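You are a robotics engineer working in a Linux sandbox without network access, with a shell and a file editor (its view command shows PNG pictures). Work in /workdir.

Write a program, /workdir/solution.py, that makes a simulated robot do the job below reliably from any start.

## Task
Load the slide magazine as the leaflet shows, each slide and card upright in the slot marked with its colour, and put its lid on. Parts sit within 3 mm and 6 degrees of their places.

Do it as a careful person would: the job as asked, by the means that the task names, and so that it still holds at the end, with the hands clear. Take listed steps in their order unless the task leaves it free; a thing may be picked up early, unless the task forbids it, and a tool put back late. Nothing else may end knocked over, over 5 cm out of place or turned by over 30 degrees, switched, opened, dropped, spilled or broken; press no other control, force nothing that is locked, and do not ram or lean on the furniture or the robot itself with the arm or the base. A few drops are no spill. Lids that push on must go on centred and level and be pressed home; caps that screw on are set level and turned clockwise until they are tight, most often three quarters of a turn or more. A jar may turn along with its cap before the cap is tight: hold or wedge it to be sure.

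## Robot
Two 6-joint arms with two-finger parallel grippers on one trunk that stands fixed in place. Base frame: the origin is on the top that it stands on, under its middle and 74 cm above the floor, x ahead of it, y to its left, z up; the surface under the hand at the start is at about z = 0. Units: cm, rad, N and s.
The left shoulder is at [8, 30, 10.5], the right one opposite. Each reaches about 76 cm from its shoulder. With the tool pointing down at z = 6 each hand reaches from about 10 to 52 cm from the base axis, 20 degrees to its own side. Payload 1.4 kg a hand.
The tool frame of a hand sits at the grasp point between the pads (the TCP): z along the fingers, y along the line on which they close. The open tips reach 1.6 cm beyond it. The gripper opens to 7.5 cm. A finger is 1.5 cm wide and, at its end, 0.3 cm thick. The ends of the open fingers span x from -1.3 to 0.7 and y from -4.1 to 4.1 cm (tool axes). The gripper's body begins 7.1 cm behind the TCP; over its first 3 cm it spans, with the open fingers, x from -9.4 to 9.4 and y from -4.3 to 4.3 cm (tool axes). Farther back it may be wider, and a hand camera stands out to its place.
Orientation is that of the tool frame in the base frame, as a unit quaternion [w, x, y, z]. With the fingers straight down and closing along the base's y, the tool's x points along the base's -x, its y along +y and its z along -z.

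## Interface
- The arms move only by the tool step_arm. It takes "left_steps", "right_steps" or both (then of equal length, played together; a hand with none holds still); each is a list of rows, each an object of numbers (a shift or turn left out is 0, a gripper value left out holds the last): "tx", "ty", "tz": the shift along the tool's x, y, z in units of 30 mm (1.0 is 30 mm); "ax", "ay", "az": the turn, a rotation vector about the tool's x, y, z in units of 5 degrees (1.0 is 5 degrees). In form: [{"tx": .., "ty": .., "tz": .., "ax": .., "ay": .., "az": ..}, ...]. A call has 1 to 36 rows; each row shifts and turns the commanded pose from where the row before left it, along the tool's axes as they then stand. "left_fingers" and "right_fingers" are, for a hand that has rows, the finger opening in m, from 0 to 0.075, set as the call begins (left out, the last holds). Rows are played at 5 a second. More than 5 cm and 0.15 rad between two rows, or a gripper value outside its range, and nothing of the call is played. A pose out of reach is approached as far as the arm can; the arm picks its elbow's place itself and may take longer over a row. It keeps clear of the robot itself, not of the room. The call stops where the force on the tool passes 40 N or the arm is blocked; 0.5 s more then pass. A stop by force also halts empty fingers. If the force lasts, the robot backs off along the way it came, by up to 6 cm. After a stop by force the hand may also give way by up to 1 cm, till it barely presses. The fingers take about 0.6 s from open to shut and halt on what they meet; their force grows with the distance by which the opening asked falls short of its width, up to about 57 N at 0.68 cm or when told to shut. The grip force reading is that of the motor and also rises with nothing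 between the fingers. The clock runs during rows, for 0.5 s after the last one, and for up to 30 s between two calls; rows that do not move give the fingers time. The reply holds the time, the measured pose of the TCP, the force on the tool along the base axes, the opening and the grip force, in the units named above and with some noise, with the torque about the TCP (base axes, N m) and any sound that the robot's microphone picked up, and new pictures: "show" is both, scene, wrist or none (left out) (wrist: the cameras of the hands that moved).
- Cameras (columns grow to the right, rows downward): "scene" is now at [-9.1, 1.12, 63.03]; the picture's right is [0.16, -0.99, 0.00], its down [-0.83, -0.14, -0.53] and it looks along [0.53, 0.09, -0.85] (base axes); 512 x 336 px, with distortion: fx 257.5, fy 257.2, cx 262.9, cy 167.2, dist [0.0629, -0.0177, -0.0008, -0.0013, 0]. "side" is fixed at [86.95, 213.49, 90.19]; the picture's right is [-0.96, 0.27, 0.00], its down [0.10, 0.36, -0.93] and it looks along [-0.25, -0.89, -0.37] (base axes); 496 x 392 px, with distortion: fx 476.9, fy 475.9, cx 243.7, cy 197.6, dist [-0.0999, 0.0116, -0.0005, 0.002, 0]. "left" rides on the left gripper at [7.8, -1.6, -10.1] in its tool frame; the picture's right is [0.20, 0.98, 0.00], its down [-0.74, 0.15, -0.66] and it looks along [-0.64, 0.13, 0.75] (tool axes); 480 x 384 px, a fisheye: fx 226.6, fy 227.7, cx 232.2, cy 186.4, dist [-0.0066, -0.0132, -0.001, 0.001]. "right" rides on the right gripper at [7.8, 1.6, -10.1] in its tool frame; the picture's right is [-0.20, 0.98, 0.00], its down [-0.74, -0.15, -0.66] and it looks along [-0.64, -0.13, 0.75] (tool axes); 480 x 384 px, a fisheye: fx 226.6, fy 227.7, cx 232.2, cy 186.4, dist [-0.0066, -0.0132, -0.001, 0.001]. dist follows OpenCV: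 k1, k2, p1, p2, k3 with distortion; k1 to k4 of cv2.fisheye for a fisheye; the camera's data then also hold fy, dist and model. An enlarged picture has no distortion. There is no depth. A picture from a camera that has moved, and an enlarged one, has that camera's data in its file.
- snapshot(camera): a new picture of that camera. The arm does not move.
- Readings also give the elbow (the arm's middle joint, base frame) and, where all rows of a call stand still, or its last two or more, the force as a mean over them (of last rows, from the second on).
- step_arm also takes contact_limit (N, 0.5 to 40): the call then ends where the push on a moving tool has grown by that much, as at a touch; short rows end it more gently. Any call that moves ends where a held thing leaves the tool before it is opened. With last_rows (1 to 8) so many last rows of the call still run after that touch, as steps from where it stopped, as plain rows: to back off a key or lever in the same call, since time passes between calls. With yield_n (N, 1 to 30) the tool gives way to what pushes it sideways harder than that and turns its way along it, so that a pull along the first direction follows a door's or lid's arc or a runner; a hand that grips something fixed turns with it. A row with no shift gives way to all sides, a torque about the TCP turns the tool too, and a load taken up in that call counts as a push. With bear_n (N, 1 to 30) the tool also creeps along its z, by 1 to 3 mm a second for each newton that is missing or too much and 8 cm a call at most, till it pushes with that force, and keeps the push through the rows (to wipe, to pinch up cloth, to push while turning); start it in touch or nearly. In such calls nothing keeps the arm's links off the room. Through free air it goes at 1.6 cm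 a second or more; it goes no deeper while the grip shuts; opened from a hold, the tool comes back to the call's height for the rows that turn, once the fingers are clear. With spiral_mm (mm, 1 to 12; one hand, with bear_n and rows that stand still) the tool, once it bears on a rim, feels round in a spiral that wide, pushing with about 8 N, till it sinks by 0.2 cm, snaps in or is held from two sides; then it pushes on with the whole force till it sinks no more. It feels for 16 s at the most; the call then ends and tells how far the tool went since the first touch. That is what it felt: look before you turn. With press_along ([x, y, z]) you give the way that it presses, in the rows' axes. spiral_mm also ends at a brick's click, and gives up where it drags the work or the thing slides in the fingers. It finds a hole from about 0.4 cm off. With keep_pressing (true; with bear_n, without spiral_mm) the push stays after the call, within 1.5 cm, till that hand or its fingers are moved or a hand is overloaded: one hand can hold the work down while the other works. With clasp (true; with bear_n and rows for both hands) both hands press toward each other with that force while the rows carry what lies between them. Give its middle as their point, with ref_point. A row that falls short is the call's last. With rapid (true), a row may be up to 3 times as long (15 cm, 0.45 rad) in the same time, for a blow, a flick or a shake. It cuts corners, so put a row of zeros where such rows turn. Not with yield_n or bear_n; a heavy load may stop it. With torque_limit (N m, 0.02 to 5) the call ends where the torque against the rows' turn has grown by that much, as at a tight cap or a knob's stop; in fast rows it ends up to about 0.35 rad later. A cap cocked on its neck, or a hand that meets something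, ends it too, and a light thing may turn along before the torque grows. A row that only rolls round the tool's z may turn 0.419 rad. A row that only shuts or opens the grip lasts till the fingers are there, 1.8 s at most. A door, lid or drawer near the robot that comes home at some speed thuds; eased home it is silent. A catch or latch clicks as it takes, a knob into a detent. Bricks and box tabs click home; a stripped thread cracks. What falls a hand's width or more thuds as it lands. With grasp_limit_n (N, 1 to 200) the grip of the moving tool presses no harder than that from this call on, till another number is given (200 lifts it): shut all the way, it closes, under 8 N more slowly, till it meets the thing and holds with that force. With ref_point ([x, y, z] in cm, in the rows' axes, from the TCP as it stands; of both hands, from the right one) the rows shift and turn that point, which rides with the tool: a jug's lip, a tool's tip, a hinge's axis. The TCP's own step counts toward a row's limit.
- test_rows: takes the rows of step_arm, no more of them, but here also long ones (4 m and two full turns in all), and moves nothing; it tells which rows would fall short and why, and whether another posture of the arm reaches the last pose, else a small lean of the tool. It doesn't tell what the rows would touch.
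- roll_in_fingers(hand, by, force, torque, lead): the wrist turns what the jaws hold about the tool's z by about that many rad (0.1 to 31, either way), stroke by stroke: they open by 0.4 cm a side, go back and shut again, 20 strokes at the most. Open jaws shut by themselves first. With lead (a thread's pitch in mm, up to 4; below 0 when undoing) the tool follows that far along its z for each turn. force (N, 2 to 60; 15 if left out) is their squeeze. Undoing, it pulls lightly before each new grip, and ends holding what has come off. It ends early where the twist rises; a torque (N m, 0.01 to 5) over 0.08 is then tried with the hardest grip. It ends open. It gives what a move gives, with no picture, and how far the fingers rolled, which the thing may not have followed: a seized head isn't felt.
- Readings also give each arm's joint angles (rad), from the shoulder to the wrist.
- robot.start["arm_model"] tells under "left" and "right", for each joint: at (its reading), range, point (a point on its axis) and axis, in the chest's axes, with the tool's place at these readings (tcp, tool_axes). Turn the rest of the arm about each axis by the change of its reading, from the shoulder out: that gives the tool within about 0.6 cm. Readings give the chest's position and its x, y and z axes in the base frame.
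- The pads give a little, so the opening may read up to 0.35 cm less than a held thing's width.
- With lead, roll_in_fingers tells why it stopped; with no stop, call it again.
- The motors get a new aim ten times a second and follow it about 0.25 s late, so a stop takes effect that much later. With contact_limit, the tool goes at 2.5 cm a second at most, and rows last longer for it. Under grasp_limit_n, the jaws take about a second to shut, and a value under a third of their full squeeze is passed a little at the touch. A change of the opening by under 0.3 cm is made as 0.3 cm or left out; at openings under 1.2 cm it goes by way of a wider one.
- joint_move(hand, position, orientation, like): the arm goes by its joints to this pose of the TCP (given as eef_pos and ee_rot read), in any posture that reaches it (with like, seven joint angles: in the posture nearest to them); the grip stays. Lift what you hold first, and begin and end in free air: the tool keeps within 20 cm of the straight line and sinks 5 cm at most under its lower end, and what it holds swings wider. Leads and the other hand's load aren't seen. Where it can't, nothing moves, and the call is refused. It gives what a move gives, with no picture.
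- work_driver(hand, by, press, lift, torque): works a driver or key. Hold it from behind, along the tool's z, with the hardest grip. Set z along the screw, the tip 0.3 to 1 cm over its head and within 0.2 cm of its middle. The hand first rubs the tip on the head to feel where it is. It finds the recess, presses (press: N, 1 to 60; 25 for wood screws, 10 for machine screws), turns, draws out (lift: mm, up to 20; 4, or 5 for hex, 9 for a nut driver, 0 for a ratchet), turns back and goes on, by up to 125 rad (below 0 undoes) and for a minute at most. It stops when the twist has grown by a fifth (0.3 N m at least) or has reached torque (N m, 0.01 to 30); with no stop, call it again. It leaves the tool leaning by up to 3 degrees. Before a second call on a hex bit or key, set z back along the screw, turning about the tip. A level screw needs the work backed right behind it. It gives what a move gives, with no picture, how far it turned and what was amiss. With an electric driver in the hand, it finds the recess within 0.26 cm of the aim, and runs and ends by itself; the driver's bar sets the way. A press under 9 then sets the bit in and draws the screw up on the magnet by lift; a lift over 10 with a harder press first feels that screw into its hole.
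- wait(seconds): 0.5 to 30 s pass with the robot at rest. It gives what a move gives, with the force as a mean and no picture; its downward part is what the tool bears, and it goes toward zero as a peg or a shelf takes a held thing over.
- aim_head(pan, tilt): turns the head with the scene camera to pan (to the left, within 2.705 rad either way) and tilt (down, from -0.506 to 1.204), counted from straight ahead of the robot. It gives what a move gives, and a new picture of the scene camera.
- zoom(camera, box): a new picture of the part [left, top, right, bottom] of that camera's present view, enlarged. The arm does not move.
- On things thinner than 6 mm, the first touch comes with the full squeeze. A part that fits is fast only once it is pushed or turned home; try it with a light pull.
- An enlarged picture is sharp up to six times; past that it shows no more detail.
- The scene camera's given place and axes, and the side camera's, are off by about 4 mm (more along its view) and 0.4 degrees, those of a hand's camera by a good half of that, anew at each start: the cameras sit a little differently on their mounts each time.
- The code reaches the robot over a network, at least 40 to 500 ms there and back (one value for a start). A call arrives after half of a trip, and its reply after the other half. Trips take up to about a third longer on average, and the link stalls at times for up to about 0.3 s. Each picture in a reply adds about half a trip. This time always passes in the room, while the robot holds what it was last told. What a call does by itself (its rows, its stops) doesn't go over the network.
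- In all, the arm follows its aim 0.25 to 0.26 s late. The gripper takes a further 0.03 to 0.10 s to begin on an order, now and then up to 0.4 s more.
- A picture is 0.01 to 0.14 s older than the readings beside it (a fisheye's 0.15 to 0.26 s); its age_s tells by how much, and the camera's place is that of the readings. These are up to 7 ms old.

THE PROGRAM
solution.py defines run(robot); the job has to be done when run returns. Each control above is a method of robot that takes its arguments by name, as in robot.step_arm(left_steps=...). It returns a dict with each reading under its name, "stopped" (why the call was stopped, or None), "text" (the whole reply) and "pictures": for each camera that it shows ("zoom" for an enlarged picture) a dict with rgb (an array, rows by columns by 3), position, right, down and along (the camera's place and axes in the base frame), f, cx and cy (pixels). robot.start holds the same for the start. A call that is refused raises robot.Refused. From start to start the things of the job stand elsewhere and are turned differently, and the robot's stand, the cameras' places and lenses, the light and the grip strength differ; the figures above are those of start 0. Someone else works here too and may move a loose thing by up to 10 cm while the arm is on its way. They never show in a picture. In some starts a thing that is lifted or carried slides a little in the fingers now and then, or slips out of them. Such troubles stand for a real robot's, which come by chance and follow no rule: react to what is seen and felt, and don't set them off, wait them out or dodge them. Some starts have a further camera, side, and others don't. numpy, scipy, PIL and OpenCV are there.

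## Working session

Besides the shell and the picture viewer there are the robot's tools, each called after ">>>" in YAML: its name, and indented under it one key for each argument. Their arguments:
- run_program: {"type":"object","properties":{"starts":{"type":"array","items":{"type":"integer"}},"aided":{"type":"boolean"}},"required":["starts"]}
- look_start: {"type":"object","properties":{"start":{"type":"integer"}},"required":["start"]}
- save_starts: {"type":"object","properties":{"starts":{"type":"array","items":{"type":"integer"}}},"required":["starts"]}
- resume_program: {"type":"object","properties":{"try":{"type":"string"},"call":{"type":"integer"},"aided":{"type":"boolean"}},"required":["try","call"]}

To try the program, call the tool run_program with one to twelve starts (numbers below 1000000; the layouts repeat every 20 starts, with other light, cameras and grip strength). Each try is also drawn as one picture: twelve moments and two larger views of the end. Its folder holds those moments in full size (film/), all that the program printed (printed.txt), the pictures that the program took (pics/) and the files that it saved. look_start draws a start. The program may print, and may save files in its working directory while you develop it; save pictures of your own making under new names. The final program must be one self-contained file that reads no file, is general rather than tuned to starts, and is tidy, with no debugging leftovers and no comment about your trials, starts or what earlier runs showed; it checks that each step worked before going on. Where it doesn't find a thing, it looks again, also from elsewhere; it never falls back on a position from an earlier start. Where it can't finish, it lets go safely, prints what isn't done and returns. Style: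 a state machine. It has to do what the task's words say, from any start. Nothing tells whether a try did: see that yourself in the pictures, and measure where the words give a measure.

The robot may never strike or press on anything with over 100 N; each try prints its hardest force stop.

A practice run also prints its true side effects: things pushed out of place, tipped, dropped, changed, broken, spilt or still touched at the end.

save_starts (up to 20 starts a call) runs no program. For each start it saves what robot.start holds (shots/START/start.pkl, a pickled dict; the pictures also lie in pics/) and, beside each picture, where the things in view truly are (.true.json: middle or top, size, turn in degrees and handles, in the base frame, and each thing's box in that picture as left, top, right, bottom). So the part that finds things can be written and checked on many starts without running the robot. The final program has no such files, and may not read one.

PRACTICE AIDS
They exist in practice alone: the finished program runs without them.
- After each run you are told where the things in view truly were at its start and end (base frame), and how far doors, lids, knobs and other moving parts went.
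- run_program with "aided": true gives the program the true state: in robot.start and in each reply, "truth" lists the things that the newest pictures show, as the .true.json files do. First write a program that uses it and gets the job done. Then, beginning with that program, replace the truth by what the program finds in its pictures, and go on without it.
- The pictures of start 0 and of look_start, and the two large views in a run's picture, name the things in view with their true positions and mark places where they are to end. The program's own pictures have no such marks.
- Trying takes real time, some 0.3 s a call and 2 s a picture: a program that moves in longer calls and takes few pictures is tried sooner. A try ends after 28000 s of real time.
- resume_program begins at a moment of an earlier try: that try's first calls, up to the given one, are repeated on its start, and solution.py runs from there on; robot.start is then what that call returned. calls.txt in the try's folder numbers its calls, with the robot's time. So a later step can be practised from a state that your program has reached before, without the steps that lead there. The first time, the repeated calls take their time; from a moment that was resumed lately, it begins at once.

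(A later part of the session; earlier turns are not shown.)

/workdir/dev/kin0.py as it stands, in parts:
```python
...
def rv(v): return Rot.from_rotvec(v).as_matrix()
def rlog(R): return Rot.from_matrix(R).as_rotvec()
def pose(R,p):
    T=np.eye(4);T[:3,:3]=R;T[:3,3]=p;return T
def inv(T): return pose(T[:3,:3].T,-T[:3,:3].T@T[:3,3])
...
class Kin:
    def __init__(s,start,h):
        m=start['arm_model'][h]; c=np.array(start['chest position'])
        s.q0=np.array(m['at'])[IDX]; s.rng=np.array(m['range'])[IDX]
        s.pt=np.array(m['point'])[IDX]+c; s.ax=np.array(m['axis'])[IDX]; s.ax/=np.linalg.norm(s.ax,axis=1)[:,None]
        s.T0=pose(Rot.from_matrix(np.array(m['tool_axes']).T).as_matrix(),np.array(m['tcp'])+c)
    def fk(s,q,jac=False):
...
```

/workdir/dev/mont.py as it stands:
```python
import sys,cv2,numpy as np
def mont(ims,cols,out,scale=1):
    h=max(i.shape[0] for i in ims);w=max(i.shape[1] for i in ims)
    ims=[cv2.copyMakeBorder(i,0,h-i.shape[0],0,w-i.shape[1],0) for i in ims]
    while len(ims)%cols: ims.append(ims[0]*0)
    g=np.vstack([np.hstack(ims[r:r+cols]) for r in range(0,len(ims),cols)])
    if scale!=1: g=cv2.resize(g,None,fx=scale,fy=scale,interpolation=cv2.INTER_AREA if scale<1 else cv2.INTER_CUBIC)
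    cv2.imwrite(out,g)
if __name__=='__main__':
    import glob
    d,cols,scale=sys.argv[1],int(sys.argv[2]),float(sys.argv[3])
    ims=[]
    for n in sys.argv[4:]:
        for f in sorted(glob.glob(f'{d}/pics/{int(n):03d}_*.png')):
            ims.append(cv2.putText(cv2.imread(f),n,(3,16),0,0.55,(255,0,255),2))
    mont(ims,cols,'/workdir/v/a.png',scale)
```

View /workdir/v/a.png

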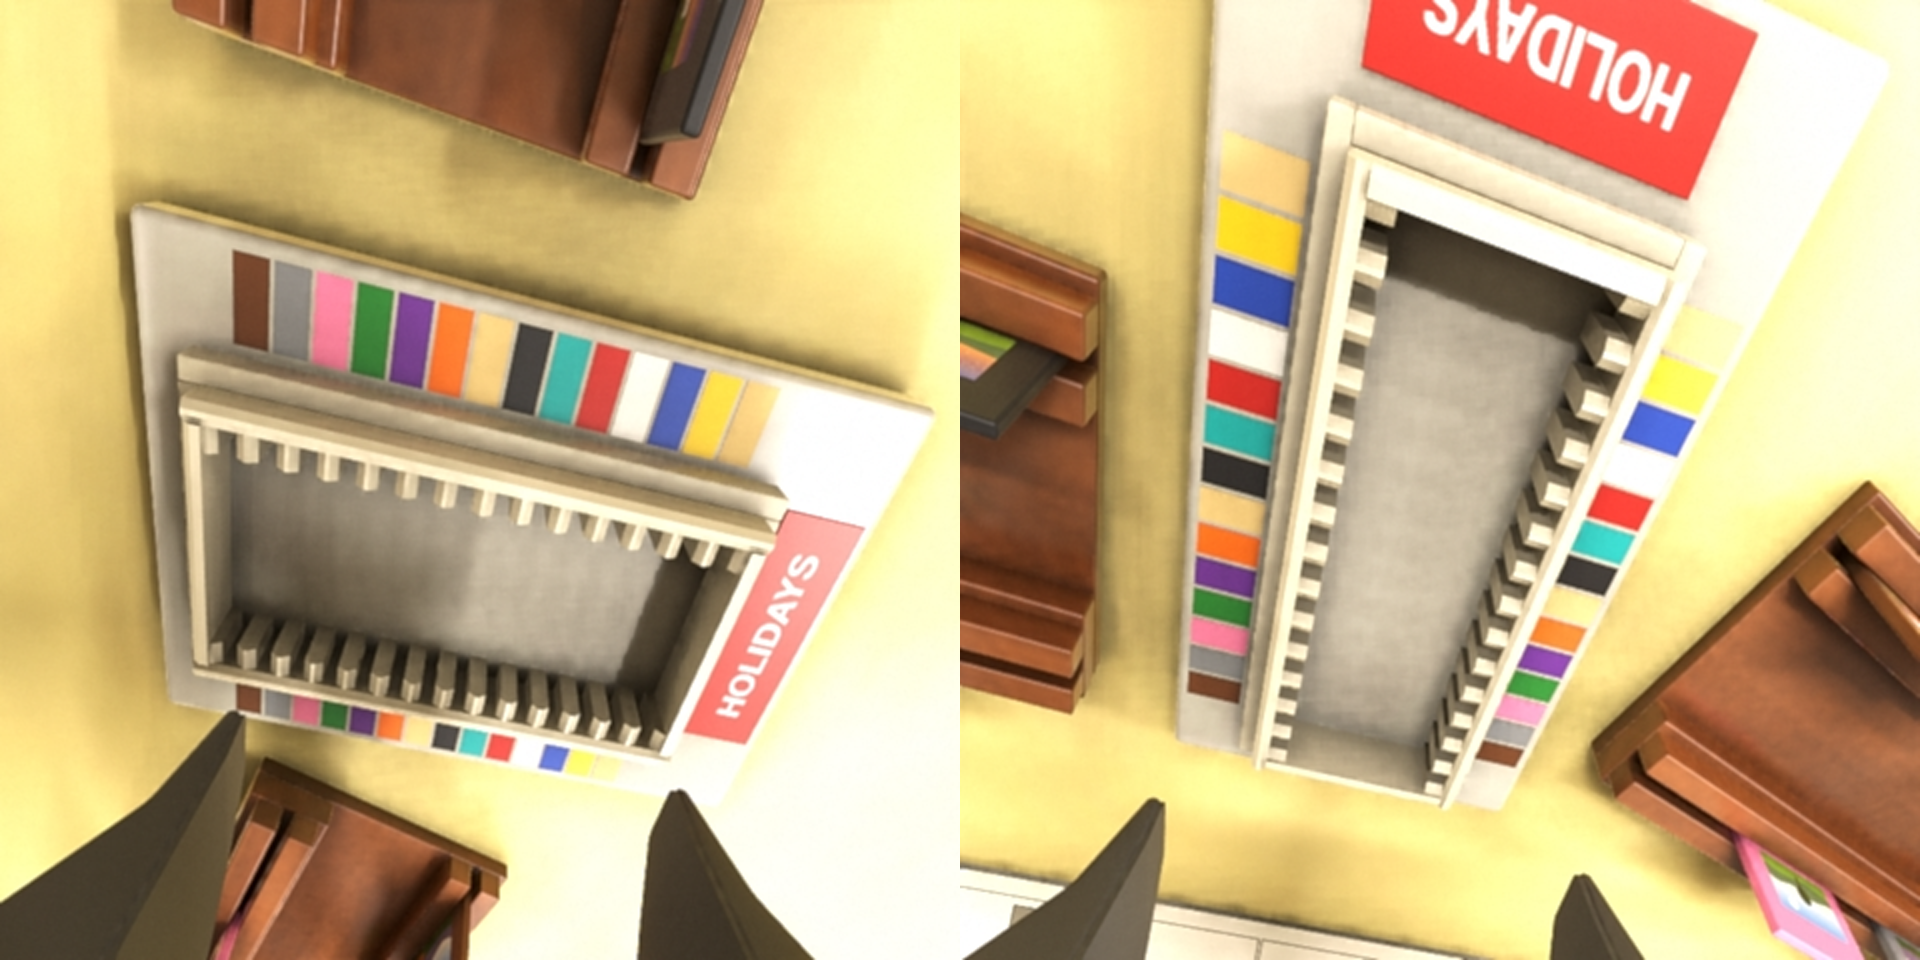

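```bash
cd /workdir; cat > dev/util.py <<'E'
import json,cv2,glob,numpy as np,sys,os
sys.path.insert(0,'/workdir/dev')
from kin0 import *
from mont import mont
def load(run,n):
    f=glob.glob(f'/workdir/runs/{run:03d}_*/pics/{n:03d}_*.png')[0] if isinstance(run,int) else f'{run}/{n}.png'
    c=json.load(open(f[:-3]+'json'));c={k:(np.array(v) if isinstance(v,list) else v) for k,v in c.items()}
    c['rgb']=cv2.imread(f)[...,::-1].copy();return c
def camT(c): return pose(Rot.from_matrix(np.c_[c['right'],c['down'],c['along']]).as_matrix(),c['position'])
def pj(c,T,P):
    X=np.atleast_2d(P)@T[:3,:3].T+T[:3,3]
    return np.c_[c['cx']+c['f']*X[:,0]/X[:,2],c['cy']+c['f']*X[:,1]/X[:,2]]
E
cat > dev/m1.py <<'E'
from util import *
from scipy.optimize import least_squares
M=pose(rv([0,0,np.radians(-133)]),[36.6,18.8,0])
cams=[load(4,10),load(4,16)]
def pts(p):
    xo,xi,y0,pit,w,lx,l0,l1=p;h=0.8
    Y=lambda k,s:y0-pit*k+s*w
    B=[((5.4,8.25),(133,211)),((5.4,-8.25),(934,411)),((-5.4,8.25),(173,703)),((-5.4,-8.25),(717,803)),((xo,Y(0,1)),(233,251)),((xi,Y(0,1)),(233,342)),((xo,Y(13,-1)),(779,389)),((xi,Y(13,-1)),(747,466)),((xo,Y(11,1)),(674,363)),((xo,Y(11,-1)),(705,371)),((xi,Y(11,1)),(647,442)),((xi,Y(11,-1)),(679,449)),((-xo,Y(0,1)),(237,708)),((-xo,Y(11,1)),(539,767)),((-xo,Y(11,-1)),(561,772)),((lx,l0),(788,511)),((lx,l1),(864,527)),((-lx,l1),(742,744))]
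    C=[((5.4,8.25),(1178,738)),((-5.4,8.25),(1504,808)),((-5.4,-8.25),(1888,66)),((xo,Y(0,1)),(1187,694)),((xi,Y(0,1)),(1238,704)),((xo,Y(11,1)),(1213,303)),((xo,Y(11,-1)),(1215,256)),((xi,Y(11,1)),(1288,326)),((xi,Y(11,-1)),(1294,280)),((xo,Y(13,-1)),(1224,131)),((xi,Y(13,-1)),(1309,163)),((-xo,Y(0,1)),(1514,767)),((-xo,Y(11,1)),(1683,456)),((-xo,Y(11,-1)),(1694,420)),((lx,l0),(1363,66)),((-lx,l0),(1688,199)),((-lx,l1),(1757,35))]
    return [(np.array([[*a,h] for a,b in L]),(np.array([b for a,b in L])-[off,0]+0.5)/2-0.5) for L,off in ((B,0),(C,960))]
def Ts(x): return [inv(camT(c))@M@pose(rv(x[6*i+3:6*i+6]),x[6*i:6*i+3]) for i,c in enumerate(cams)]
def res(x): return np.concatenate([(pj(c,T,P)-uv).ravel() for c,T,(P,uv) in zip(cams,Ts(x),pts(x[12:]))])
s=least_squares(res,np.r_[np.zeros(12),5.2,3.8,6,0.8,.35,3,-6,-8],loss='soft_l1')
print(np.round(s.x[12:],3),np.round(s.x[:12],3),np.std(s.fun))
T=Ts(s.x)
def tri(a,b):
    uv=[(np.array(a)+.5)/2-.5,(np.array(b)-[960,0]+.5)/2-.5]
    r=least_squares(lambda P:np.concatenate([pj(c,t,P)[0]-u for c,t,u in zip(cams,T,uv)]),[0,0,3]);return np.round(r.x,2),round(np.abs(r.fun).max(),1)
for n,a,b in [('ledge +x -y top',(783,492),(1331,96)),('wall +x -y ridge',(776,537),(1358,157)),('wall +x +y ridge',(182,402),(1260,767)),('wall -x +y ridge',(195,670),(1447,804)),('wall -x -y ridge',(669,754),(1677,275)),('tooth1 +x tip',(704,564),(1385,262)),('tooth1 -x tip',(629,727),(1602,336))]: print(n,tri(a,b))
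pickle.dump(T,open('/workdir/dev/mT.pkl','wb'))
for c,t in zip(cams,T): 
    D=inv(camT(c))@M; print(np.round(inv(t)[:3,3]-inv(D)[:3,3],2),np.degrees(rlog(inv(t)[:3,:3]@D[:3,:3])))
E
cd dev; python3 m1.py
```

```text
[ 5.186  3.701  6.106  0.813  0.346  3.051 -6.104 -8.003] [ 0.719 -0.483  0.724 -0.035 -0.049 -0.004 -0.127 -1.082  0.558 -0.044
 -0.035 -0.03 ] 0.7572556129394592
ledge +x -y top (array([ 3.46, -5.68,  1.2 ]), np.float64(0.1))
wall +x -y ridge (array([ 2.92, -5.28,  2.79]), np.float64(1.5))
wall +x +y ridge (array([2.88, 7.  , 2.68]), np.float64(1.3))
wall -x +y ridge (array([-2.91,  6.95,  2.75]), np.float64(0.3))
wall -x -y ridge (array([-2.82, -5.31,  2.63]), np.float64(0.7))
tooth1 +x tip (array([ 2.11, -4.18,  2.6 ]), np.float64(0.7))
tooth1 -x tip (array([-2.15, -4.16,  2.39]), np.float64(2.9))
[ 0.22 -0.17 -1.  ] [2.00523249 2.78265703 0.25139482]
[ 1.01  0.28 -0.93] [2.52517852 1.97885395 1.72371685]
```

```bash
cd /workdir; python3 - <<'E'
import cv2,numpy as np,sys
im=cv2.resize(cv2.imread('runs/002_start0/pics/009_zoom.png'),None,fx=3,fy=3,interpolation=cv2.INTER_CUBIC)
cv2.imwrite('v/a.png',im[50:,50:1350])
E
```

```text
(no output)
```

View /workdir/v/a.png

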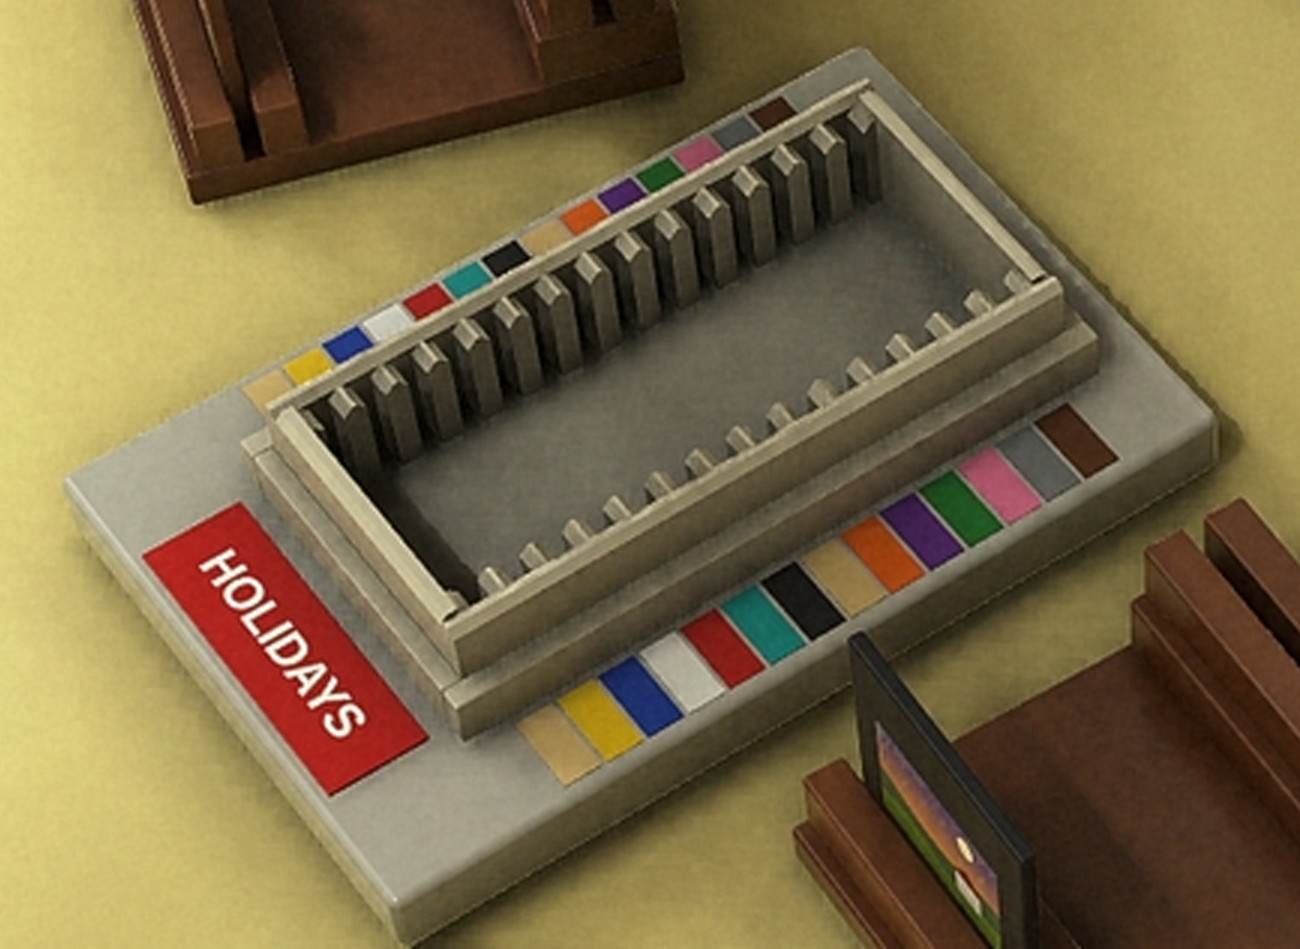

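```bash
cd /workdir; cat > dev/m2.py <<'E'
from util import *
from scipy.optimize import least_squares
M=pose(rv([0,0,np.radians(-133)]),[36.6,18.8,0])
cams=[load(4,10),load(4,16),load(2,9)]
names='xo xi y0 pit w lx l0 l1 h rx ry0 ry1 rz gx gy0 gy1 gz tx tz'.split()
def pts(p):
    xo,xi,y0,pit,w,lx,l0,l1,h,rx,ry0,ry1,rz,gx,gy0,gy1,gz,tx,tz=p
    Y=lambda k,s:y0-pit*k+s*w
    B=[((5.4,8.25),(133,211)),((5.4,-8.25),(934,411)),((-5.4,8.25),(173,703)),((-5.4,-8.25),(717,803)),((xo,Y(0,1)),(233,251)),((xi,Y(0,1)),(233,342)),((xo,Y(13,-1)),(779,389)),((xi,Y(13,-1)),(747,466)),((xo,Y(11,1)),(674,363)),((xo,Y(11,-1)),(705,371)),((xi,Y(11,1)),(647,442)),((xi,Y(11,-1)),(679,449)),((-xo,Y(0,1)),(237,708)),((-xo,Y(11,1)),(539,767)),((-xo,Y(11,-1)),(561,772)),((lx,l0),(788,511)),((lx,l1),(864,527)),((-lx,l1),(742,744)),
    ((rx,ry0,rz),(182,410)),((rx,ry1,rz),(773,545)),((-rx,ry0,rz),(195,672)),((-rx,ry1,rz),(669,756)),((gx,gy1,gz),(786,500)),((tx,Y(12.5,0),tz),(704,566)),((-tx,Y(12.5,0),tz),(629,727))]
    C=[((5.4,8.25),(1178,738)),((-5.4,8.25),(1504,808)),((-5.4,-8.25),(1888,66)),((xo,Y(0,1)),(1187,694)),((xi,Y(0,1)),(1238,704)),((xo,Y(11,1)),(1213,303)),((xo,Y(11,-1)),(1215,256)),((xi,Y(11,1)),(1288,326)),((xi,Y(11,-1)),(1294,280)),((xo,Y(13,-1)),(1224,131)),((xi,Y(13,-1)),(1309,163)),((-xo,Y(0,1)),(1514,767)),((-xo,Y(11,1)),(1683,456)),((-xo,Y(11,-1)),(1694,420)),((lx,l0),(1363,66)),((-lx,l0),(1688,199)),((-lx,l1),(1757,35)),
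    ((rx,ry1,rz),(1356,159)),((rx,ry0,rz),(1260,767)),((-rx,ry0,rz),(1447,804)),((gx,gy1,gz),(1331,98)),((tx,Y(12.5,0),tz),(1385,266))]
    S=[((xo,Y(0,1)),(1117,459)),((xi,Y(0,1)),(1065,403)),((xo,Y(11,1)),(683,717)),((xo,Y(11,-1)),(647,737)),((xi,Y(11,1)),(637,656)),((xi,Y(11,-1)),(601,676)),((xo,Y(13,-1)),(565,786)),((xi,Y(13,-1)),(517,724)),((-xo,Y(0,1)),(781,97)),((-xo,Y(11,1)),(350,326)),((-xo,Y(11,-1)),(320,342)),((lx,l0),(427,739)),((lx,l1),(332,796)),((-lx,l1),(142,554)),((-lx,l0),(241,502)),
    ((5.4,8.25),(1216,414)),((5.4,-8.25),(397,910)),((-5.4,-8.25),(63,487)),((-5.4,8.25),(859,45)),((5.4,8.25,0),(1218,463)),((5.4,-8.25,0),(404,953)),
    ((gx,gy1,gz),(456,703)),((gx,gy1),(463,738)),((gx,gy0,gz),(1097,338)),((gx,gy0),(1098,372)),((-gx,gy1,gz),(241,444)),((rx,ry1,rz),(448,624)),((rx,ry0,rz),(1053,278)),((-rx,ry1,rz),(268,407)),((-rx,ry0,rz),(866,82)),((-tx,Y(12.5,0),tz),(351,401)),((-tx,Y(.5,0),tz),(830,137))]
    return [(np.array([[*a,h][:3] for a,b in L]),(np.array([b for a,b in L])-off+0.5)/s-0.5) for L,off,s in ((B,0,2),(C,[960,0],2),(S,-50,3))]
def Ts(x): return [inv(camT(c))@M@pose(rv(x[6*i+3:6*i+6]),x[6*i:6*i+3]) for i,c in enumerate(cams)]
def res(x): return np.concatenate([(pj(c,T,P)-uv).ravel() for c,T,(P,uv) in zip(cams,Ts(x),pts(x[18:]))])
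s=least_squares(res,np.r_[np.zeros(18),5.2,3.8,6,0.8,.35,3,-6,-8,1.2,2.9,7,-5.3,3.6,3.4,7.3,-5.6,2,2.1,3.4],loss='soft_l1')
print(dict(zip(names,np.round(s.x[18:],3).tolist())),np.round(s.x[:18],3),np.std(s.fun))
T=Ts(s.x)
pickle.dump(T,open('/workdir/dev/mT.pkl','wb'))
for c,t in zip(cams,T): 
    D=inv(camT(c))@M; print(np.round(inv(t)[:3,3]-inv(D)[:3,3],2),np.degrees(rlog(inv(t)[:3,:3]@D[:3,:3])))
E
cd dev; python3 m2.py
```

```text
{'xo': 5.182, 'xi': 3.692, 'y0': 6.064, 'pit': 0.811, 'w': 0.344, 'lx': 3.056, 'l0': -6.101, 'l1': -7.993, 'h': 1.435, 'rx': 2.834, 'ry0': 6.844, 'ry1': -5.26, 'rz': 3.579, 'gx': 3.423, 'gy0': 7.222, 'gy1': -5.673, 'gz': 2.335, 'tx': 2.126, 'tz': 3.516} [ 0.761 -0.484  0.113 -0.036 -0.047 -0.004 -0.109 -1.106 -0.057 -0.039
 -0.031 -0.029 -0.885 -0.023 -1.004 -0.008 -0.004 -0.007] 0.9404964681915383
[ 0.18 -0.2  -0.38] [2.03455079 2.70803721 0.22325739]
[ 0.93  0.38 -0.26] [2.2230821  1.76961112 1.64514738]
[ 1.31 -0.19  0.63] [0.48385988 0.24490376 0.41496336]
```

```bash
cd /workdir/dev; cat > m3.py <<'E'
from util import *
st=pickle.load(open('../shots/0/start.pkl','rb'));K=Kin(st,'left')
out=[]
for n,q,axis,off in [(35,[0.492,0.408,1.26,1.447,1.602,0.511],1,-3.9),(39,[0.436,0.232,1.508,1.422,1.581,1.723],0,0.3)]:
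    c=load(4,n);T=inv(camT(c))@K.fk(np.array(q));print(np.round(inv(T)[:3,3],1))
    s=30;a=np.arange(-13,13,1/s);b=np.arange(-22,4,1/s);A,B=np.meshgrid(a,b)
    P=np.zeros(A.shape+(3,));P[...,1-axis]=A;P[...,2]=B;P[...,axis]=off
    uv=pj(c,T,P.reshape(-1,3)).reshape(A.shape+(2,)).astype('f4')
    im=cv2.remap(c['rgb'][...,::-1],uv[...,0],uv[...,1],cv2.INTER_LINEAR);im=(255*(im/255)**.55).astype('u1')
    for k in range(-12,13,2):
        cv2.line(im,((k+13)*s,0),((k+13)*s,26*s),(0,0,255) if k==0 else (0,160,0),1);cv2.putText(im,str(k),((k+13)*s,12),0,.45,(255,0,0),1)
    for k in range(-22,4,2):
        cv2.line(im,(0,(k+22)*s),(26*s,(k+22)*s),(0,0,255) if k==0 else (0,160,0),1);cv2.putText(im,str(k),(0,(k+22)*s),0,.45,(255,0,0),1)
    out.append(im)
mont(out,2,'../v/a.png')
E
python3 m3.py
```

```text
[  3.4 -33.4  -4.1]
[32.4 -7.3 -4.3]
```

View /workdir/v/a.png

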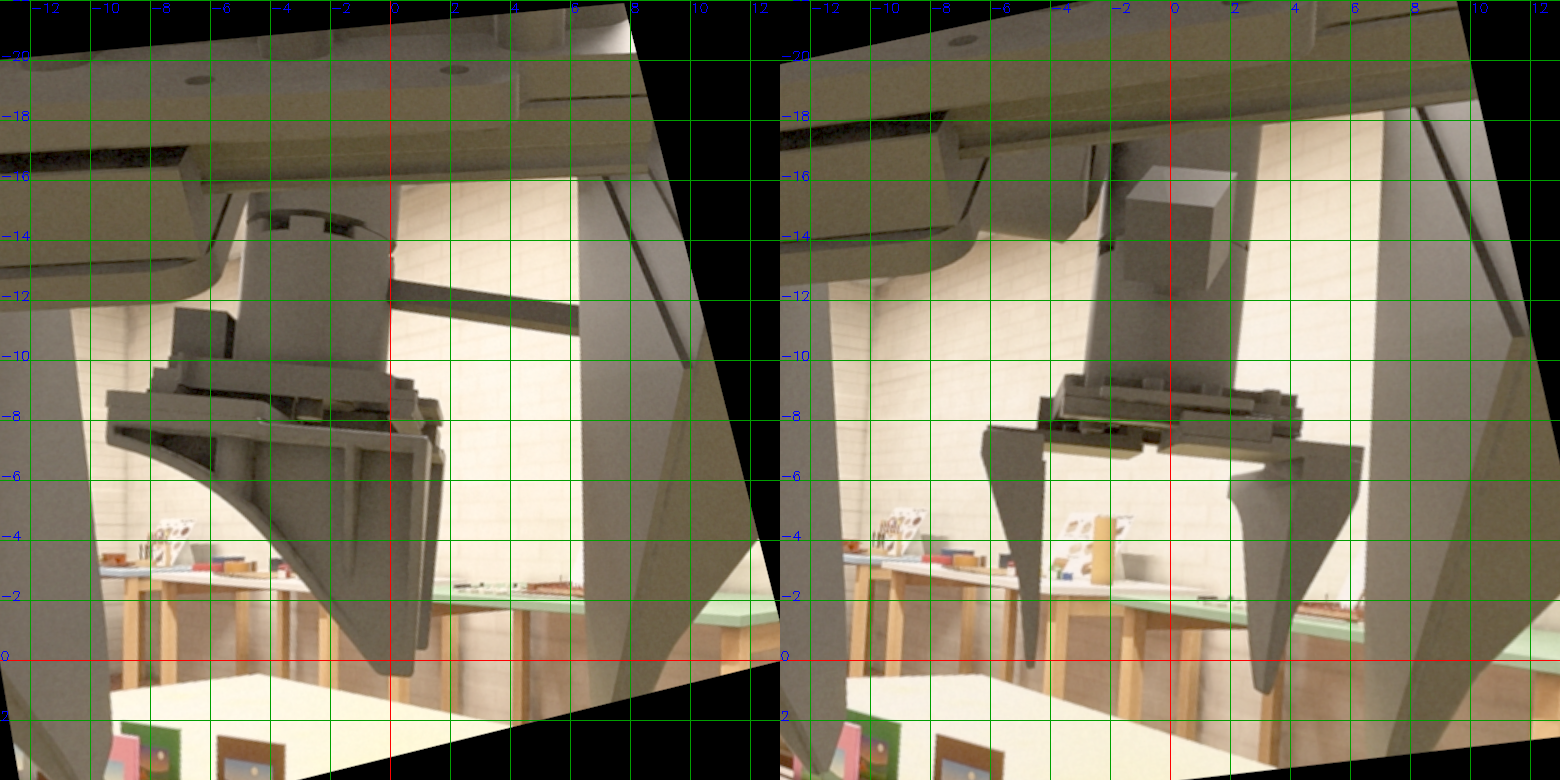

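```bash
cd /workdir; cat > dev/truth.py <<'E'
import json,glob,pickle,numpy as np
def truth(s):
    th={}
    for f in sorted(glob.glob(f'/workdir/shots/{s}/pics/*.true.json')):
        for t in json.load(open(f))['things']:
            th[(t['name'],tuple(t['centre']))]=t
    return list(th.values())
def start(s): return pickle.load(open(f'/workdir/shots/{s}/start.pkl','rb'))
E
cd dev; python3 - <<'E'
from truth import *
T=truth(12)
r=[t for t in T if 'rack' in t['name']][0];print(r)
a=np.radians(r['yaw']);R=np.array([[np.cos(a),np.sin(a)],[-np.sin(a),np.cos(a)]])
for t in T:
    if abs(t['yaw']-r['yaw'])<1: print(t['name'],np.round(R@(np.array(t['centre'][:2])-r['centre'][:2]),2))
print({t['name'] for s in range(19) for t in truth(s)})
print(start(4)['arm_model'])
for s in range(19): print(s,start(s)['head pan, tilt'],start(s)['pictures']['scene']['position'],end='; ')
E
```

```text
{'name': 'sorting rack', 'centre': [53.9, 36.5, 1.6], 'size': [30.0, 9.2, 3.2], 'yaw': -137.0, 'tilt': 0, 'foot_top_z': [0.0, 3.2], 'box': [239, 178, 280, 227]}
red slide [-7.97  3.33]
orange slide [-11.98  -3.32]
green slide [ 4.01 -3.33]
pink slide [8.02 3.32]
grey slide [0.03 3.26]
brown slide [12.07 -3.33]
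sorting rack [0. 0.]
{'green slide', 'orange slide', 'magazine lid', 'slide magazine', 'black slide', 'purple slide', 'white slide', 'brown slide', 'yellow slide', 'pink slide', 'sorting rack', 'index card', 'red slide', 'blue slide', 'grey slide', 'teal slide'}
{'left': {'at': [0.21398, 0.43598, 0.0, 1.23517, 1.47184, 1.55893, 0.20159], 'range': [[-2.58309, 3.01942], [-1.53589, 2.05949], [0.0, 0.0], [0.03491, 3.05433], [-1.53589, 1.53589], [0.03491, 3.10669], [-2.05949, 2.05949]], 'point': [[6.0, 30.0, -4.09], [7.95, 29.57, 0.0], [7.95, 29.57, 0.0], [18.85, 27.2, 23.93], [43.26, 21.9, 27.45], [47.11, 21.06, 20.04], [43.23, 21.86, 16.52]], 'axis': [[0.0, 0.0, -1.0], [0.2124, 0.9772, 0.0], [0.0, 0.0, 0.0], [0.2124, 0.9772, 0.0], [0.2124, 0.9772, 0.0], [0.9772, -0.2124, -0.0014], [0.0039, 0.0113, 0.9999]], 'slides': [False, False, False, False, False, False, False], 'tcp': [38.78, 21.77, 3.44], 'tool_axes': [[-0.9999, 0.0125, 0.0037], [0.0124, 0.9999, -0.0114], [-0.0039, -0.0113, -0.9999]]}, 'right': {'at': [-1.02678, 0.03403, 0.0, 1.79437, 1.32697, 1.58005, -1.01892], 'range': [[-2.58309, 3.01942], [-1.53589, 2.05949], [0.0, 0.0], [0.03491, 3.05433], [-1.53589, 1.53589], [0.03491, 3.10669], [-2.05949, 2.05949]], 'point': [[6.0, -30.0, -4.09], [7.04, -31.71, 0.0], [7.04, -31.71, 0.0], [7.5, -32.48, 26.39], [20.56, -54.06, 25.95], [22.55, -57.35, 18.49], [20.45, -53.95, 15.02]], 'axis': [[0.0, 0.0, 1.0], [0.8556, 0.5176, 0.0], [0.0, 0.0, 0.0], [0.8556, 0.5176, 0.0], [0.8556, 0.5176, 0.0], [-0.5176, 0.8555, 0.0138], [-0.015, 0.007, -0.9999]], 'slides': [False, False, False, False, False, False, False], 'tcp': [15.85, -53.82, 1.99], 'tool_axes': [[-0.9999, 0.0077, 0.015], [0.0078, 0.9999, 0.0069], [-0.015, 0.007, -0.9999]]}}
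0 [0.162, 1.007] [-9.1   1.12 63.03]; 1 [0.084, 0.979] [-8.86  0.61 63.22]; 2 [0.709, 1.04] [-10.86   4.4   62.79]; 3 [0.131, 0.97] [-8.84  0.95 63.28]; 4 [-0.555, 1.089] [-10.53  -3.4   62.47]; 5 [-0.668, 1.077] [-10.88  -4.04  62.55]; 6 [0.239, 0.895] [-8.56  1.81 63.84]; 7 [-0.183, 1.009] [-9.14 -1.28 63.01]; 8 [0.117, 0.998] [-9.01  0.82 63.08]; 9 [-0.209, 0.934] [-8.73 -1.55 63.56]; 10 [0.218, 0.934] [-8.74  1.62 63.55]; 11 [0.044, 0.991] [-8.92  0.31 63.13]; 12 [0.021, 0.942] [-8.62  0.15 63.49]; 13 [-0.063, 1.133] [-9.88 -0.38 62.2 ]; 14 [0.084, 1.035] [-9.21  0.56 62.83]; 15 [0.211, 0.901] [-8.54  1.6  63.81]; 16 [0.03, 0.976] [-8.82  0.2  63.25]; 17 [-0.117, 0.92] [-8.54 -0.88 63.66]; 18 [0.145, 1.058] [-9.41  0.96 62.68]; 
```

```bash
cd /workdir/dev; cat > p1_geom.py <<'E'

# ---------------------------------------------------------------- poses and cameras

UP = np.array([0.0, 0.0, 1.0])


def turn(vector):
    return Rotation.from_rotvec(vector).as_matrix()


def turn_of(R):
    return Rotation.from_matrix(R).as_rotvec()


def pose(R=np.eye(3), p=(0, 0, 0)):
    T = np.eye(4)
    T[:3, :3], T[:3, 3] = R, p
    return T


def shift(x=0.0, y=0.0, z=0.0):
    return pose(p=(x, y, z))


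def flat(x, y, yaw, z=0.0):
    return pose(turn([0, 0, yaw]), (x, y, z))


def twist(v):
    return pose(turn(v[3:]), v[:3])


def inv(T):
    return pose(T[:3, :3].T, -T[:3, :3].T @ T[:3, 3])


def apply(T, points):
    return np.asarray(points, float) @ T[:3, :3].T + T[:3, 3]


def heading(T):
    return float(np.arctan2(T[1, 0] - T[0, 1], T[0, 0] + T[1, 1]))


def levelled(T, z=0.0):
    return flat(T[0, 3], T[1, 3], heading(T), z)


def apart(A, B):
    """Distance (cm) and angle (rad) between two poses."""
    return np.linalg.norm(A[:3, 3] - B[:3, 3]), np.linalg.norm(turn_of(A[:3, :3].T @ B[:3, :3]))


def wrap(angle, period=2 * np.pi):
    return (angle + period / 2) % period - period / 2


def grid(*axes):
    return np.stack(np.meshgrid(*axes, indexing="ij"), -1).reshape(-1, len(axes))


HALF_TURN = flat(0, 0, np.pi)


class Picture:
    """A picture with its lens; T is the camera's pose as the robot reads it."""

    def __init__(self, data):
        self.rgb = np.asarray(data["rgb"])
        self.height, self.width = self.rgb.shape[:2]
        axes = np.c_[data["right"], data["down"], data["along"]]
        self.T = pose(Rotation.from_matrix(axes).as_matrix(), data["position"])
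        self.f = np.array([data["f"], data.get("fy", data["f"])], float)
        self.c = np.array([data["cx"], data["cy"]], float)
        self.model, self.k = data.get("model"), data.get("dist")
        self.blurs = {}

    def pixels(self, X):
        """Pixels of points that are given in the camera's frame."""
        xy, z = X[..., :2], X[..., 2:]
        if self.model == "fisheye":
            r = np.maximum(np.linalg.norm(xy, axis=-1, keepdims=True), 1e-9)
            t = np.arctan2(r, z)
            xy = xy / r * t * (1 + sum(k * t ** (2 * i + 2) for i, k in enumerate(self.k)))
        else:
            xy = xy / np.maximum(z, 1e-3)
            if self.model == "radial":
                r2 = np.minimum((xy ** 2).sum(-1, keepdims=True), 2.5)
                xy = xy * (1 + self.k[0] * r2 + self.k[1] * r2 ** 2)
        return xy * self.f + self.c

    def project(self, points):
        return self.pixels(apply(inv(self.T), points))

    def rays(self, uv):
        """Directions, in the camera's frame, through these pixels."""
        want = (np.asarray(uv, float) - self.c) / self.f
        xy = want.copy()
        for _ in range(8):
            r2 = (xy ** 2).sum(-1, keepdims=True)
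            xy = want / (1 + self.k[0] * r2 + self.k[1] * r2 ** 2) if self.model else want
        if self.model == "fisheye":
            t = np.maximum(np.linalg.norm(xy, axis=-1, keepdims=True), 1e-9)
            return np.concatenate([xy / t * np.sin(t), np.cos(t)], -1)
        return np.concatenate([xy, np.ones_like(xy[..., :1])], -1)

    def on_level(self, uv, z):
        """Where the rays through these pixels meet the level z."""
        d = self.rays(uv) @ self.T[:3, :3].T
        return self.T[:3, 3] + d * ((z - self.T[2, 3]) / np.minimum(d[..., 2:], -1e-3))

    def inside(self, uv, margin=1.0):
        return ((uv >= margin) & (uv <= np.array([self.width, self.height]) - 1 - margin)).all(-1)

    def sample(self, uv, blur=0.7):
        """Colours (0..1) at these pixels."""
        if blur not in self.blurs:
            self.blurs[blur] = cv2.GaussianBlur(self.rgb.astype(np.float32) / 255, (0, 0), blur)
        count = uv.size // 2
        at = np.zeros((count // 1024 + 1, 1024, 2), np.float32)
        at.reshape(-1, 2)[:count] = np.clip(uv.reshape(-1, 2), -9, 9999)
        out = cv2.remap(self.blurs[blur], at, None, cv2.INTER_LINEAR, borderMode=cv2.BORDER_REPLICATE)
        return out.reshape(-1, 3)[:count].reshape(uv.shape[:-1] + (3,))


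class Box:
    """A box about the origin of T, with half sizes."""

    def __init__(self, T, half):
        self.T, self.half = T, np.asarray(half, float)

    @classmethod
    def spanning(cls, low, high):
        low, high = np.array(low, float), np.array(high, float)
        return cls(shift(*(low + high) / 2), np.abs(high - low) / 2)

    def at(self, T):
        return Box(T @ self.T, self.half)

    def grown(self, by):
        return Box(self.T, self.half + by)

    def corners(self):
        return apply(self.T, grid([-1, 1], [-1, 1], [-1, 1]) * self.half)

    def distance(self, points):
        d = np.abs((points - self.T[:3, 3]) @ self.T[:3, :3]) - self.half
        return np.linalg.norm(np.maximum(d, 0), axis=-1) + np.minimum(d.max(-1), 0)

    def hides(self, eye, points):
        """Whether the box lies between the eye and each point."""
        back = inv(self.T)
        a = apply(back, points)
        d = apply(back, eye) - a
        d = np.where(np.abs(d) < 1e-9, 1e-9, d)
        t0, t1 = (-self.half - a) / d, (self.half - a) / d
        enter, leave = np.minimum(t0, t1).max(-1), np.maximum(t0, t1).min(-1)
        return (leave > np.maximum(enter, 0) + 1e-4) & (enter < 1)


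def seen(eye, points, boxes):
    free = np.ones(len(points), bool)
    for box in boxes:
        free &= ~box.hides(eye, points)
    return free
E
cat > p2_kin.py <<'E'

# ---------------------------------------------------------------- the arms' geometry

JOINTS = [0, 1, 3, 4, 5, 6]
TIP = 1.6


def about(axis, angle):
    """A stack of rotations about one coordinate axis."""
    R = np.zeros(np.shape(angle) + (3, 3))
    i, j = (axis + 1) % 3, (axis + 2) % 3
    R[..., axis, axis] = 1
    R[..., i, i] = R[..., j, j] = np.cos(angle)
    R[..., j, i] = np.sin(angle)
    R[..., i, j] = -R[..., j, i]
    return R


class Chain:
    """Closed-form kinematics of one arm, and the balls that stand for its bulk."""

    def __init__(self, start, hand):
        model = start["arm_model"][hand]
        chest = np.array(start["chest position"], float)
        q, points = np.array(model["at"])[JOINTS], np.array(model["point"])[JOINTS] + chest
        self.limits = np.array(model["range"])[JOINTS]
        self.side = float(np.sign(model["axis"][0][2]))
        self.foot = np.array([points[0, 0], points[0, 1], 0.0])
        shoulder, elbow, wrist, bend = (points[1:5] - self.foot) @ about(2, self.side * q[0])
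        self.shoulder = shoulder * [1, 0, 1]
        self.upper, self.fore = np.linalg.norm(elbow - shoulder), np.linalg.norm(wrist - elbow)
        self.kink = np.arctan2(*(wrist - elbow)[::2]) - q[1] - q[2]
        self.neck = (bend - wrist) @ about(1, q[1:4].sum())[:, 2]
        self.tool = np.zeros(3)
        T = self.forward(q)
        self.tool = (np.array(model["tcp"]) + chest - T[:3, 3]) @ T[:3, :3]
        camera = Picture(start["pictures"][hand]).T
        self.camera = inv(self.forward(q)) @ camera

    def frames(self, q):
        """Positions and axes of the upper arm, forearm, wrist and tool."""
        q = np.asarray(q, float)
        swing = about(2, self.side * q[..., 0])
        p1, R1 = self.foot + swing @ self.shoulder, swing @ about(1, q[..., 1])
        p2, R2 = p1 + self.upper * R1[..., 2], R1 @ about(1, q[..., 2] + self.kink)
        p3, R3 = p2 + self.fore * R2[..., 2], R2 @ about(1, q[..., 3] - self.kink)
        R4 = R3 @ about(0, self.side * (q[..., 4] - np.pi / 2)) @ about(2, self.side * q[..., 5])
        return (p1, R1), (p2, R2), (p3, R3), (p3 + self.neck * R3[..., 2] + R4 @ self.tool, R4)

    def forward(self, q):
        p, R = self.frames(q)[3]
        T = np.zeros(p.shape[:-1] + (4, 4))
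        T[..., :3, :3], T[..., :3, 3], T[..., 3, 3] = R, p, 1
        return T

    def jacobian(self, q):
        """Shift and turn of the TCP along the base axes, for each joint."""
        (p1, R1), (p2, _), (p3, R3), (p, R) = self.frames(q)
        bend = p3 + self.neck * R3[:, 2]
        axes = np.array([self.side * UP, R1[:, 1], R1[:, 1], R1[:, 1], self.side * R3[:, 0], self.side * R[:, 2]])
        return np.vstack([np.cross(axes, p - np.array([self.foot, p1, p2, p3, bend, bend])).T, axes.T])

    def inverse(self, T):
        """Joint angles for these poses, and the room (rad) to the nearest limit; below 0 is out of reach."""
        R = T[..., :3, :3]
        bend = T[..., :3, 3] - R @ self.tool - self.foot
        yaw = np.arctan2(bend[..., 1], bend[..., 0])
        local = about(2, -yaw) @ R
        pitch = np.arctan2(local[..., 0, 2], local[..., 2, 2]) % (2 * np.pi)
        lean = -np.arcsin(np.clip(local[..., 1, 2], -1, 1))
        rest = about(0, -lean) @ about(1, -pitch) @ local
        out = np.hypot(bend[..., 0], bend[..., 1]) - self.neck * np.sin(pitch) - self.shoulder[0]
        up = bend[..., 2] - self.neck * np.cos(pitch) - self.shoulder[2]
        cos = (out ** 2 + up ** 2 - self.upper ** 2 - self.fore ** 2) / (2 * self.upper * self.fore)
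        fold = np.arccos(np.clip(cos, -1, 1))
        lift = np.arctan2(out, up) - np.arctan2(self.fore * np.sin(fold), self.upper + self.fore * np.cos(fold))
        q = np.stack([self.side * yaw, lift, fold - self.kink, pitch - lift - fold + self.kink,
                      np.pi / 2 + self.side * lean, self.side * np.arctan2(rest[..., 1, 0], rest[..., 0, 0])], -1)
        return q, np.where(cos > 1, -0.3 - (cos - 1), self.room(q))

    def room(self, q):
        room = np.minimum(q - self.limits[:, 0], self.limits[:, 1] - q).min(-1)
        return np.minimum(room, q[..., 2] + self.kink - 0.3)

    def hand_balls(self, opening):
        """Balls (x, y, z, radius) that fill the hand, in the tool frame."""
        balls = [(-4.45, 0, z, 3.1) for z in (-16.5, -14, -11.5)]
        balls += [(x, y, -8.7, 1.8) for x in (-7.6, -4.3, -0.8) for y in (-2.8, 0, 2.8)]
        lens = self.camera[:3, 3]
        balls += [(*lens, 2.2), (*(lens + [-3.5, 0, -0.8]), 1.0), (*(lens + [-6, 0, -1.3]), 1.0)]
        for z, back, radius in ((1.2, -0.3, 0.4), (0.3, -0.9, 0.45), (-0.8, -1.6, 0.55), (-2.2, -2.6, 0.75),
                                (-4.0, -4.2, 1.0), (-6.2, -8.2, 1.15)):
            for x in np.linspace(back, 0.1, 2 + int(-back / 2)):
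                balls += [(x, s * (opening / 2 + radius - 0.2), z, radius) for s in (-1, 1)]
        return np.array(balls)

    def balls(self, q, hand):
        """Centres and radii of the whole arm's balls; those of the links come first."""
        links = ([(0, 0, z, 4.2) for z in (4, 9, 14, 19)] + [(0, 0, self.upper, 5.0)],
                 [(-4.5, 0, 4, 4.8), (-3.5, 0, 9, 4.0), (-2.3, 0, 14.5, 3.8), (-1, 0, 20, 3.8)],
                 [(0, 0, 0, 4.6), (-3.5, 0, 4, 3.4), (-3.5, 0, self.neck, 3.6), (0, 0, self.neck, 3.6)], hand)
        centres = [p[..., None, :] + np.asarray(b)[:, :3] @ np.swapaxes(R, -1, -2)
                   for (p, R), b in zip(self.frames(q), links)]
        return np.concatenate(centres, -2), np.concatenate([np.asarray(b)[:, 3] for b in links])
E
cat > p0_head.py <<'E'
import time

import cv2
import numpy as np
from scipy.optimize import least_squares, linear_sum_assignment
from scipy.spatial.transform import Rotation
E
cat > t1.py <<'E'
for f in ['p0_head','p1_geom','p2_kin']: exec(open(f+'.py').read())
from truth import *
from kin0 import Kin,meas
for s in (0,4):
  st=start(s)
  for h in ('left','right'):
    C=Chain(st,h);K=Kin(st,h)
    print(C.foot,C.shoulder,C.upper,C.fore,C.kink,C.neck,C.tool,C.camera[:3,3])
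    rng=np.random.default_rng(0);q=rng.uniform([-1,-.5,.8,-1,.5,-2],[1,1,2,1.5,2.6,2],(5,6))
    print([np.round(apart(C.forward(x),K.fk(x)),3) for x in q], np.abs(C.inverse(C.forward(q))[0]-q).max(), np.abs(C.jacobian(q[0])-K.fk(q[0],True)[1]).max())
E
python3 t1.py
```

```text
[ 6.01 30.01  0.  ] [ 2.00009984 -0.         10.5       ] 26.405914110289768 25.22313620468319 -0.2399155706502052 7.396921725188355 [4.40429359e+00 6.38932202e-03 1.66272669e+01] [ 7.8020091  -1.66631282 -9.94156203]
[array([0.017, 0.   ]), array([0.008, 0.   ]), array([0.01, 0.  ]), array([0.015, 0.   ]), array([0.007, 0.   ])] 6.283185307179587 0.016369682508639016
[  6.01 -29.99   0.  ] [ 2.00009915  0.         10.5       ] 26.39983333280724 25.230277445957665 -0.24015889276358915 7.3978226183783375 [ 4.40590106e+00 -5.89357234e-03  1.66284683e+01] [  7.84599504   1.62846622 -10.10007226]
[array([0.009, 0.   ]), array([0.009, 0.   ]), array([0.007, 0.   ]), array([0.01, 0.  ]), array([0.004, 0.   ])] 6.283185307179586 0.007900665669987816
[ 6.02 30.    0.  ] [ 1.99683817 -0.         10.49      ] 26.402117339334737 25.225552521203575 -0.2403515868351329 7.404486426641367 [ 4.40130370e+00 -3.02505609e-03  1.66255988e+01] [ 7.8289344  -1.64978341 -9.95267305]
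[array([0.019, 0.   ]), array([0.013, 0.   ]), array([0.008, 0.   ]), array([0.014, 0.   ]), array([0.006, 0.   ])] 6.283185307179586 0.017964753442892167
[  6.02 -30.     0.  ] [ 2.00141872  0.         10.49      ] 26.40523811670707 25.228032027885178 -0.24016187198707817 7.406319465643251 [4.40405801e+00 6.20055974e-03 1.66231762e+01] [  7.84631176   1.64016494 -10.12161305]
[array([0.003, 0.   ]), array([0.004, 0.   ]), array([0.005, 0.   ]), array([0.002, 0.   ]), array([0.003, 0.   ])] 6.283185307179585 0.002717475912476175
```

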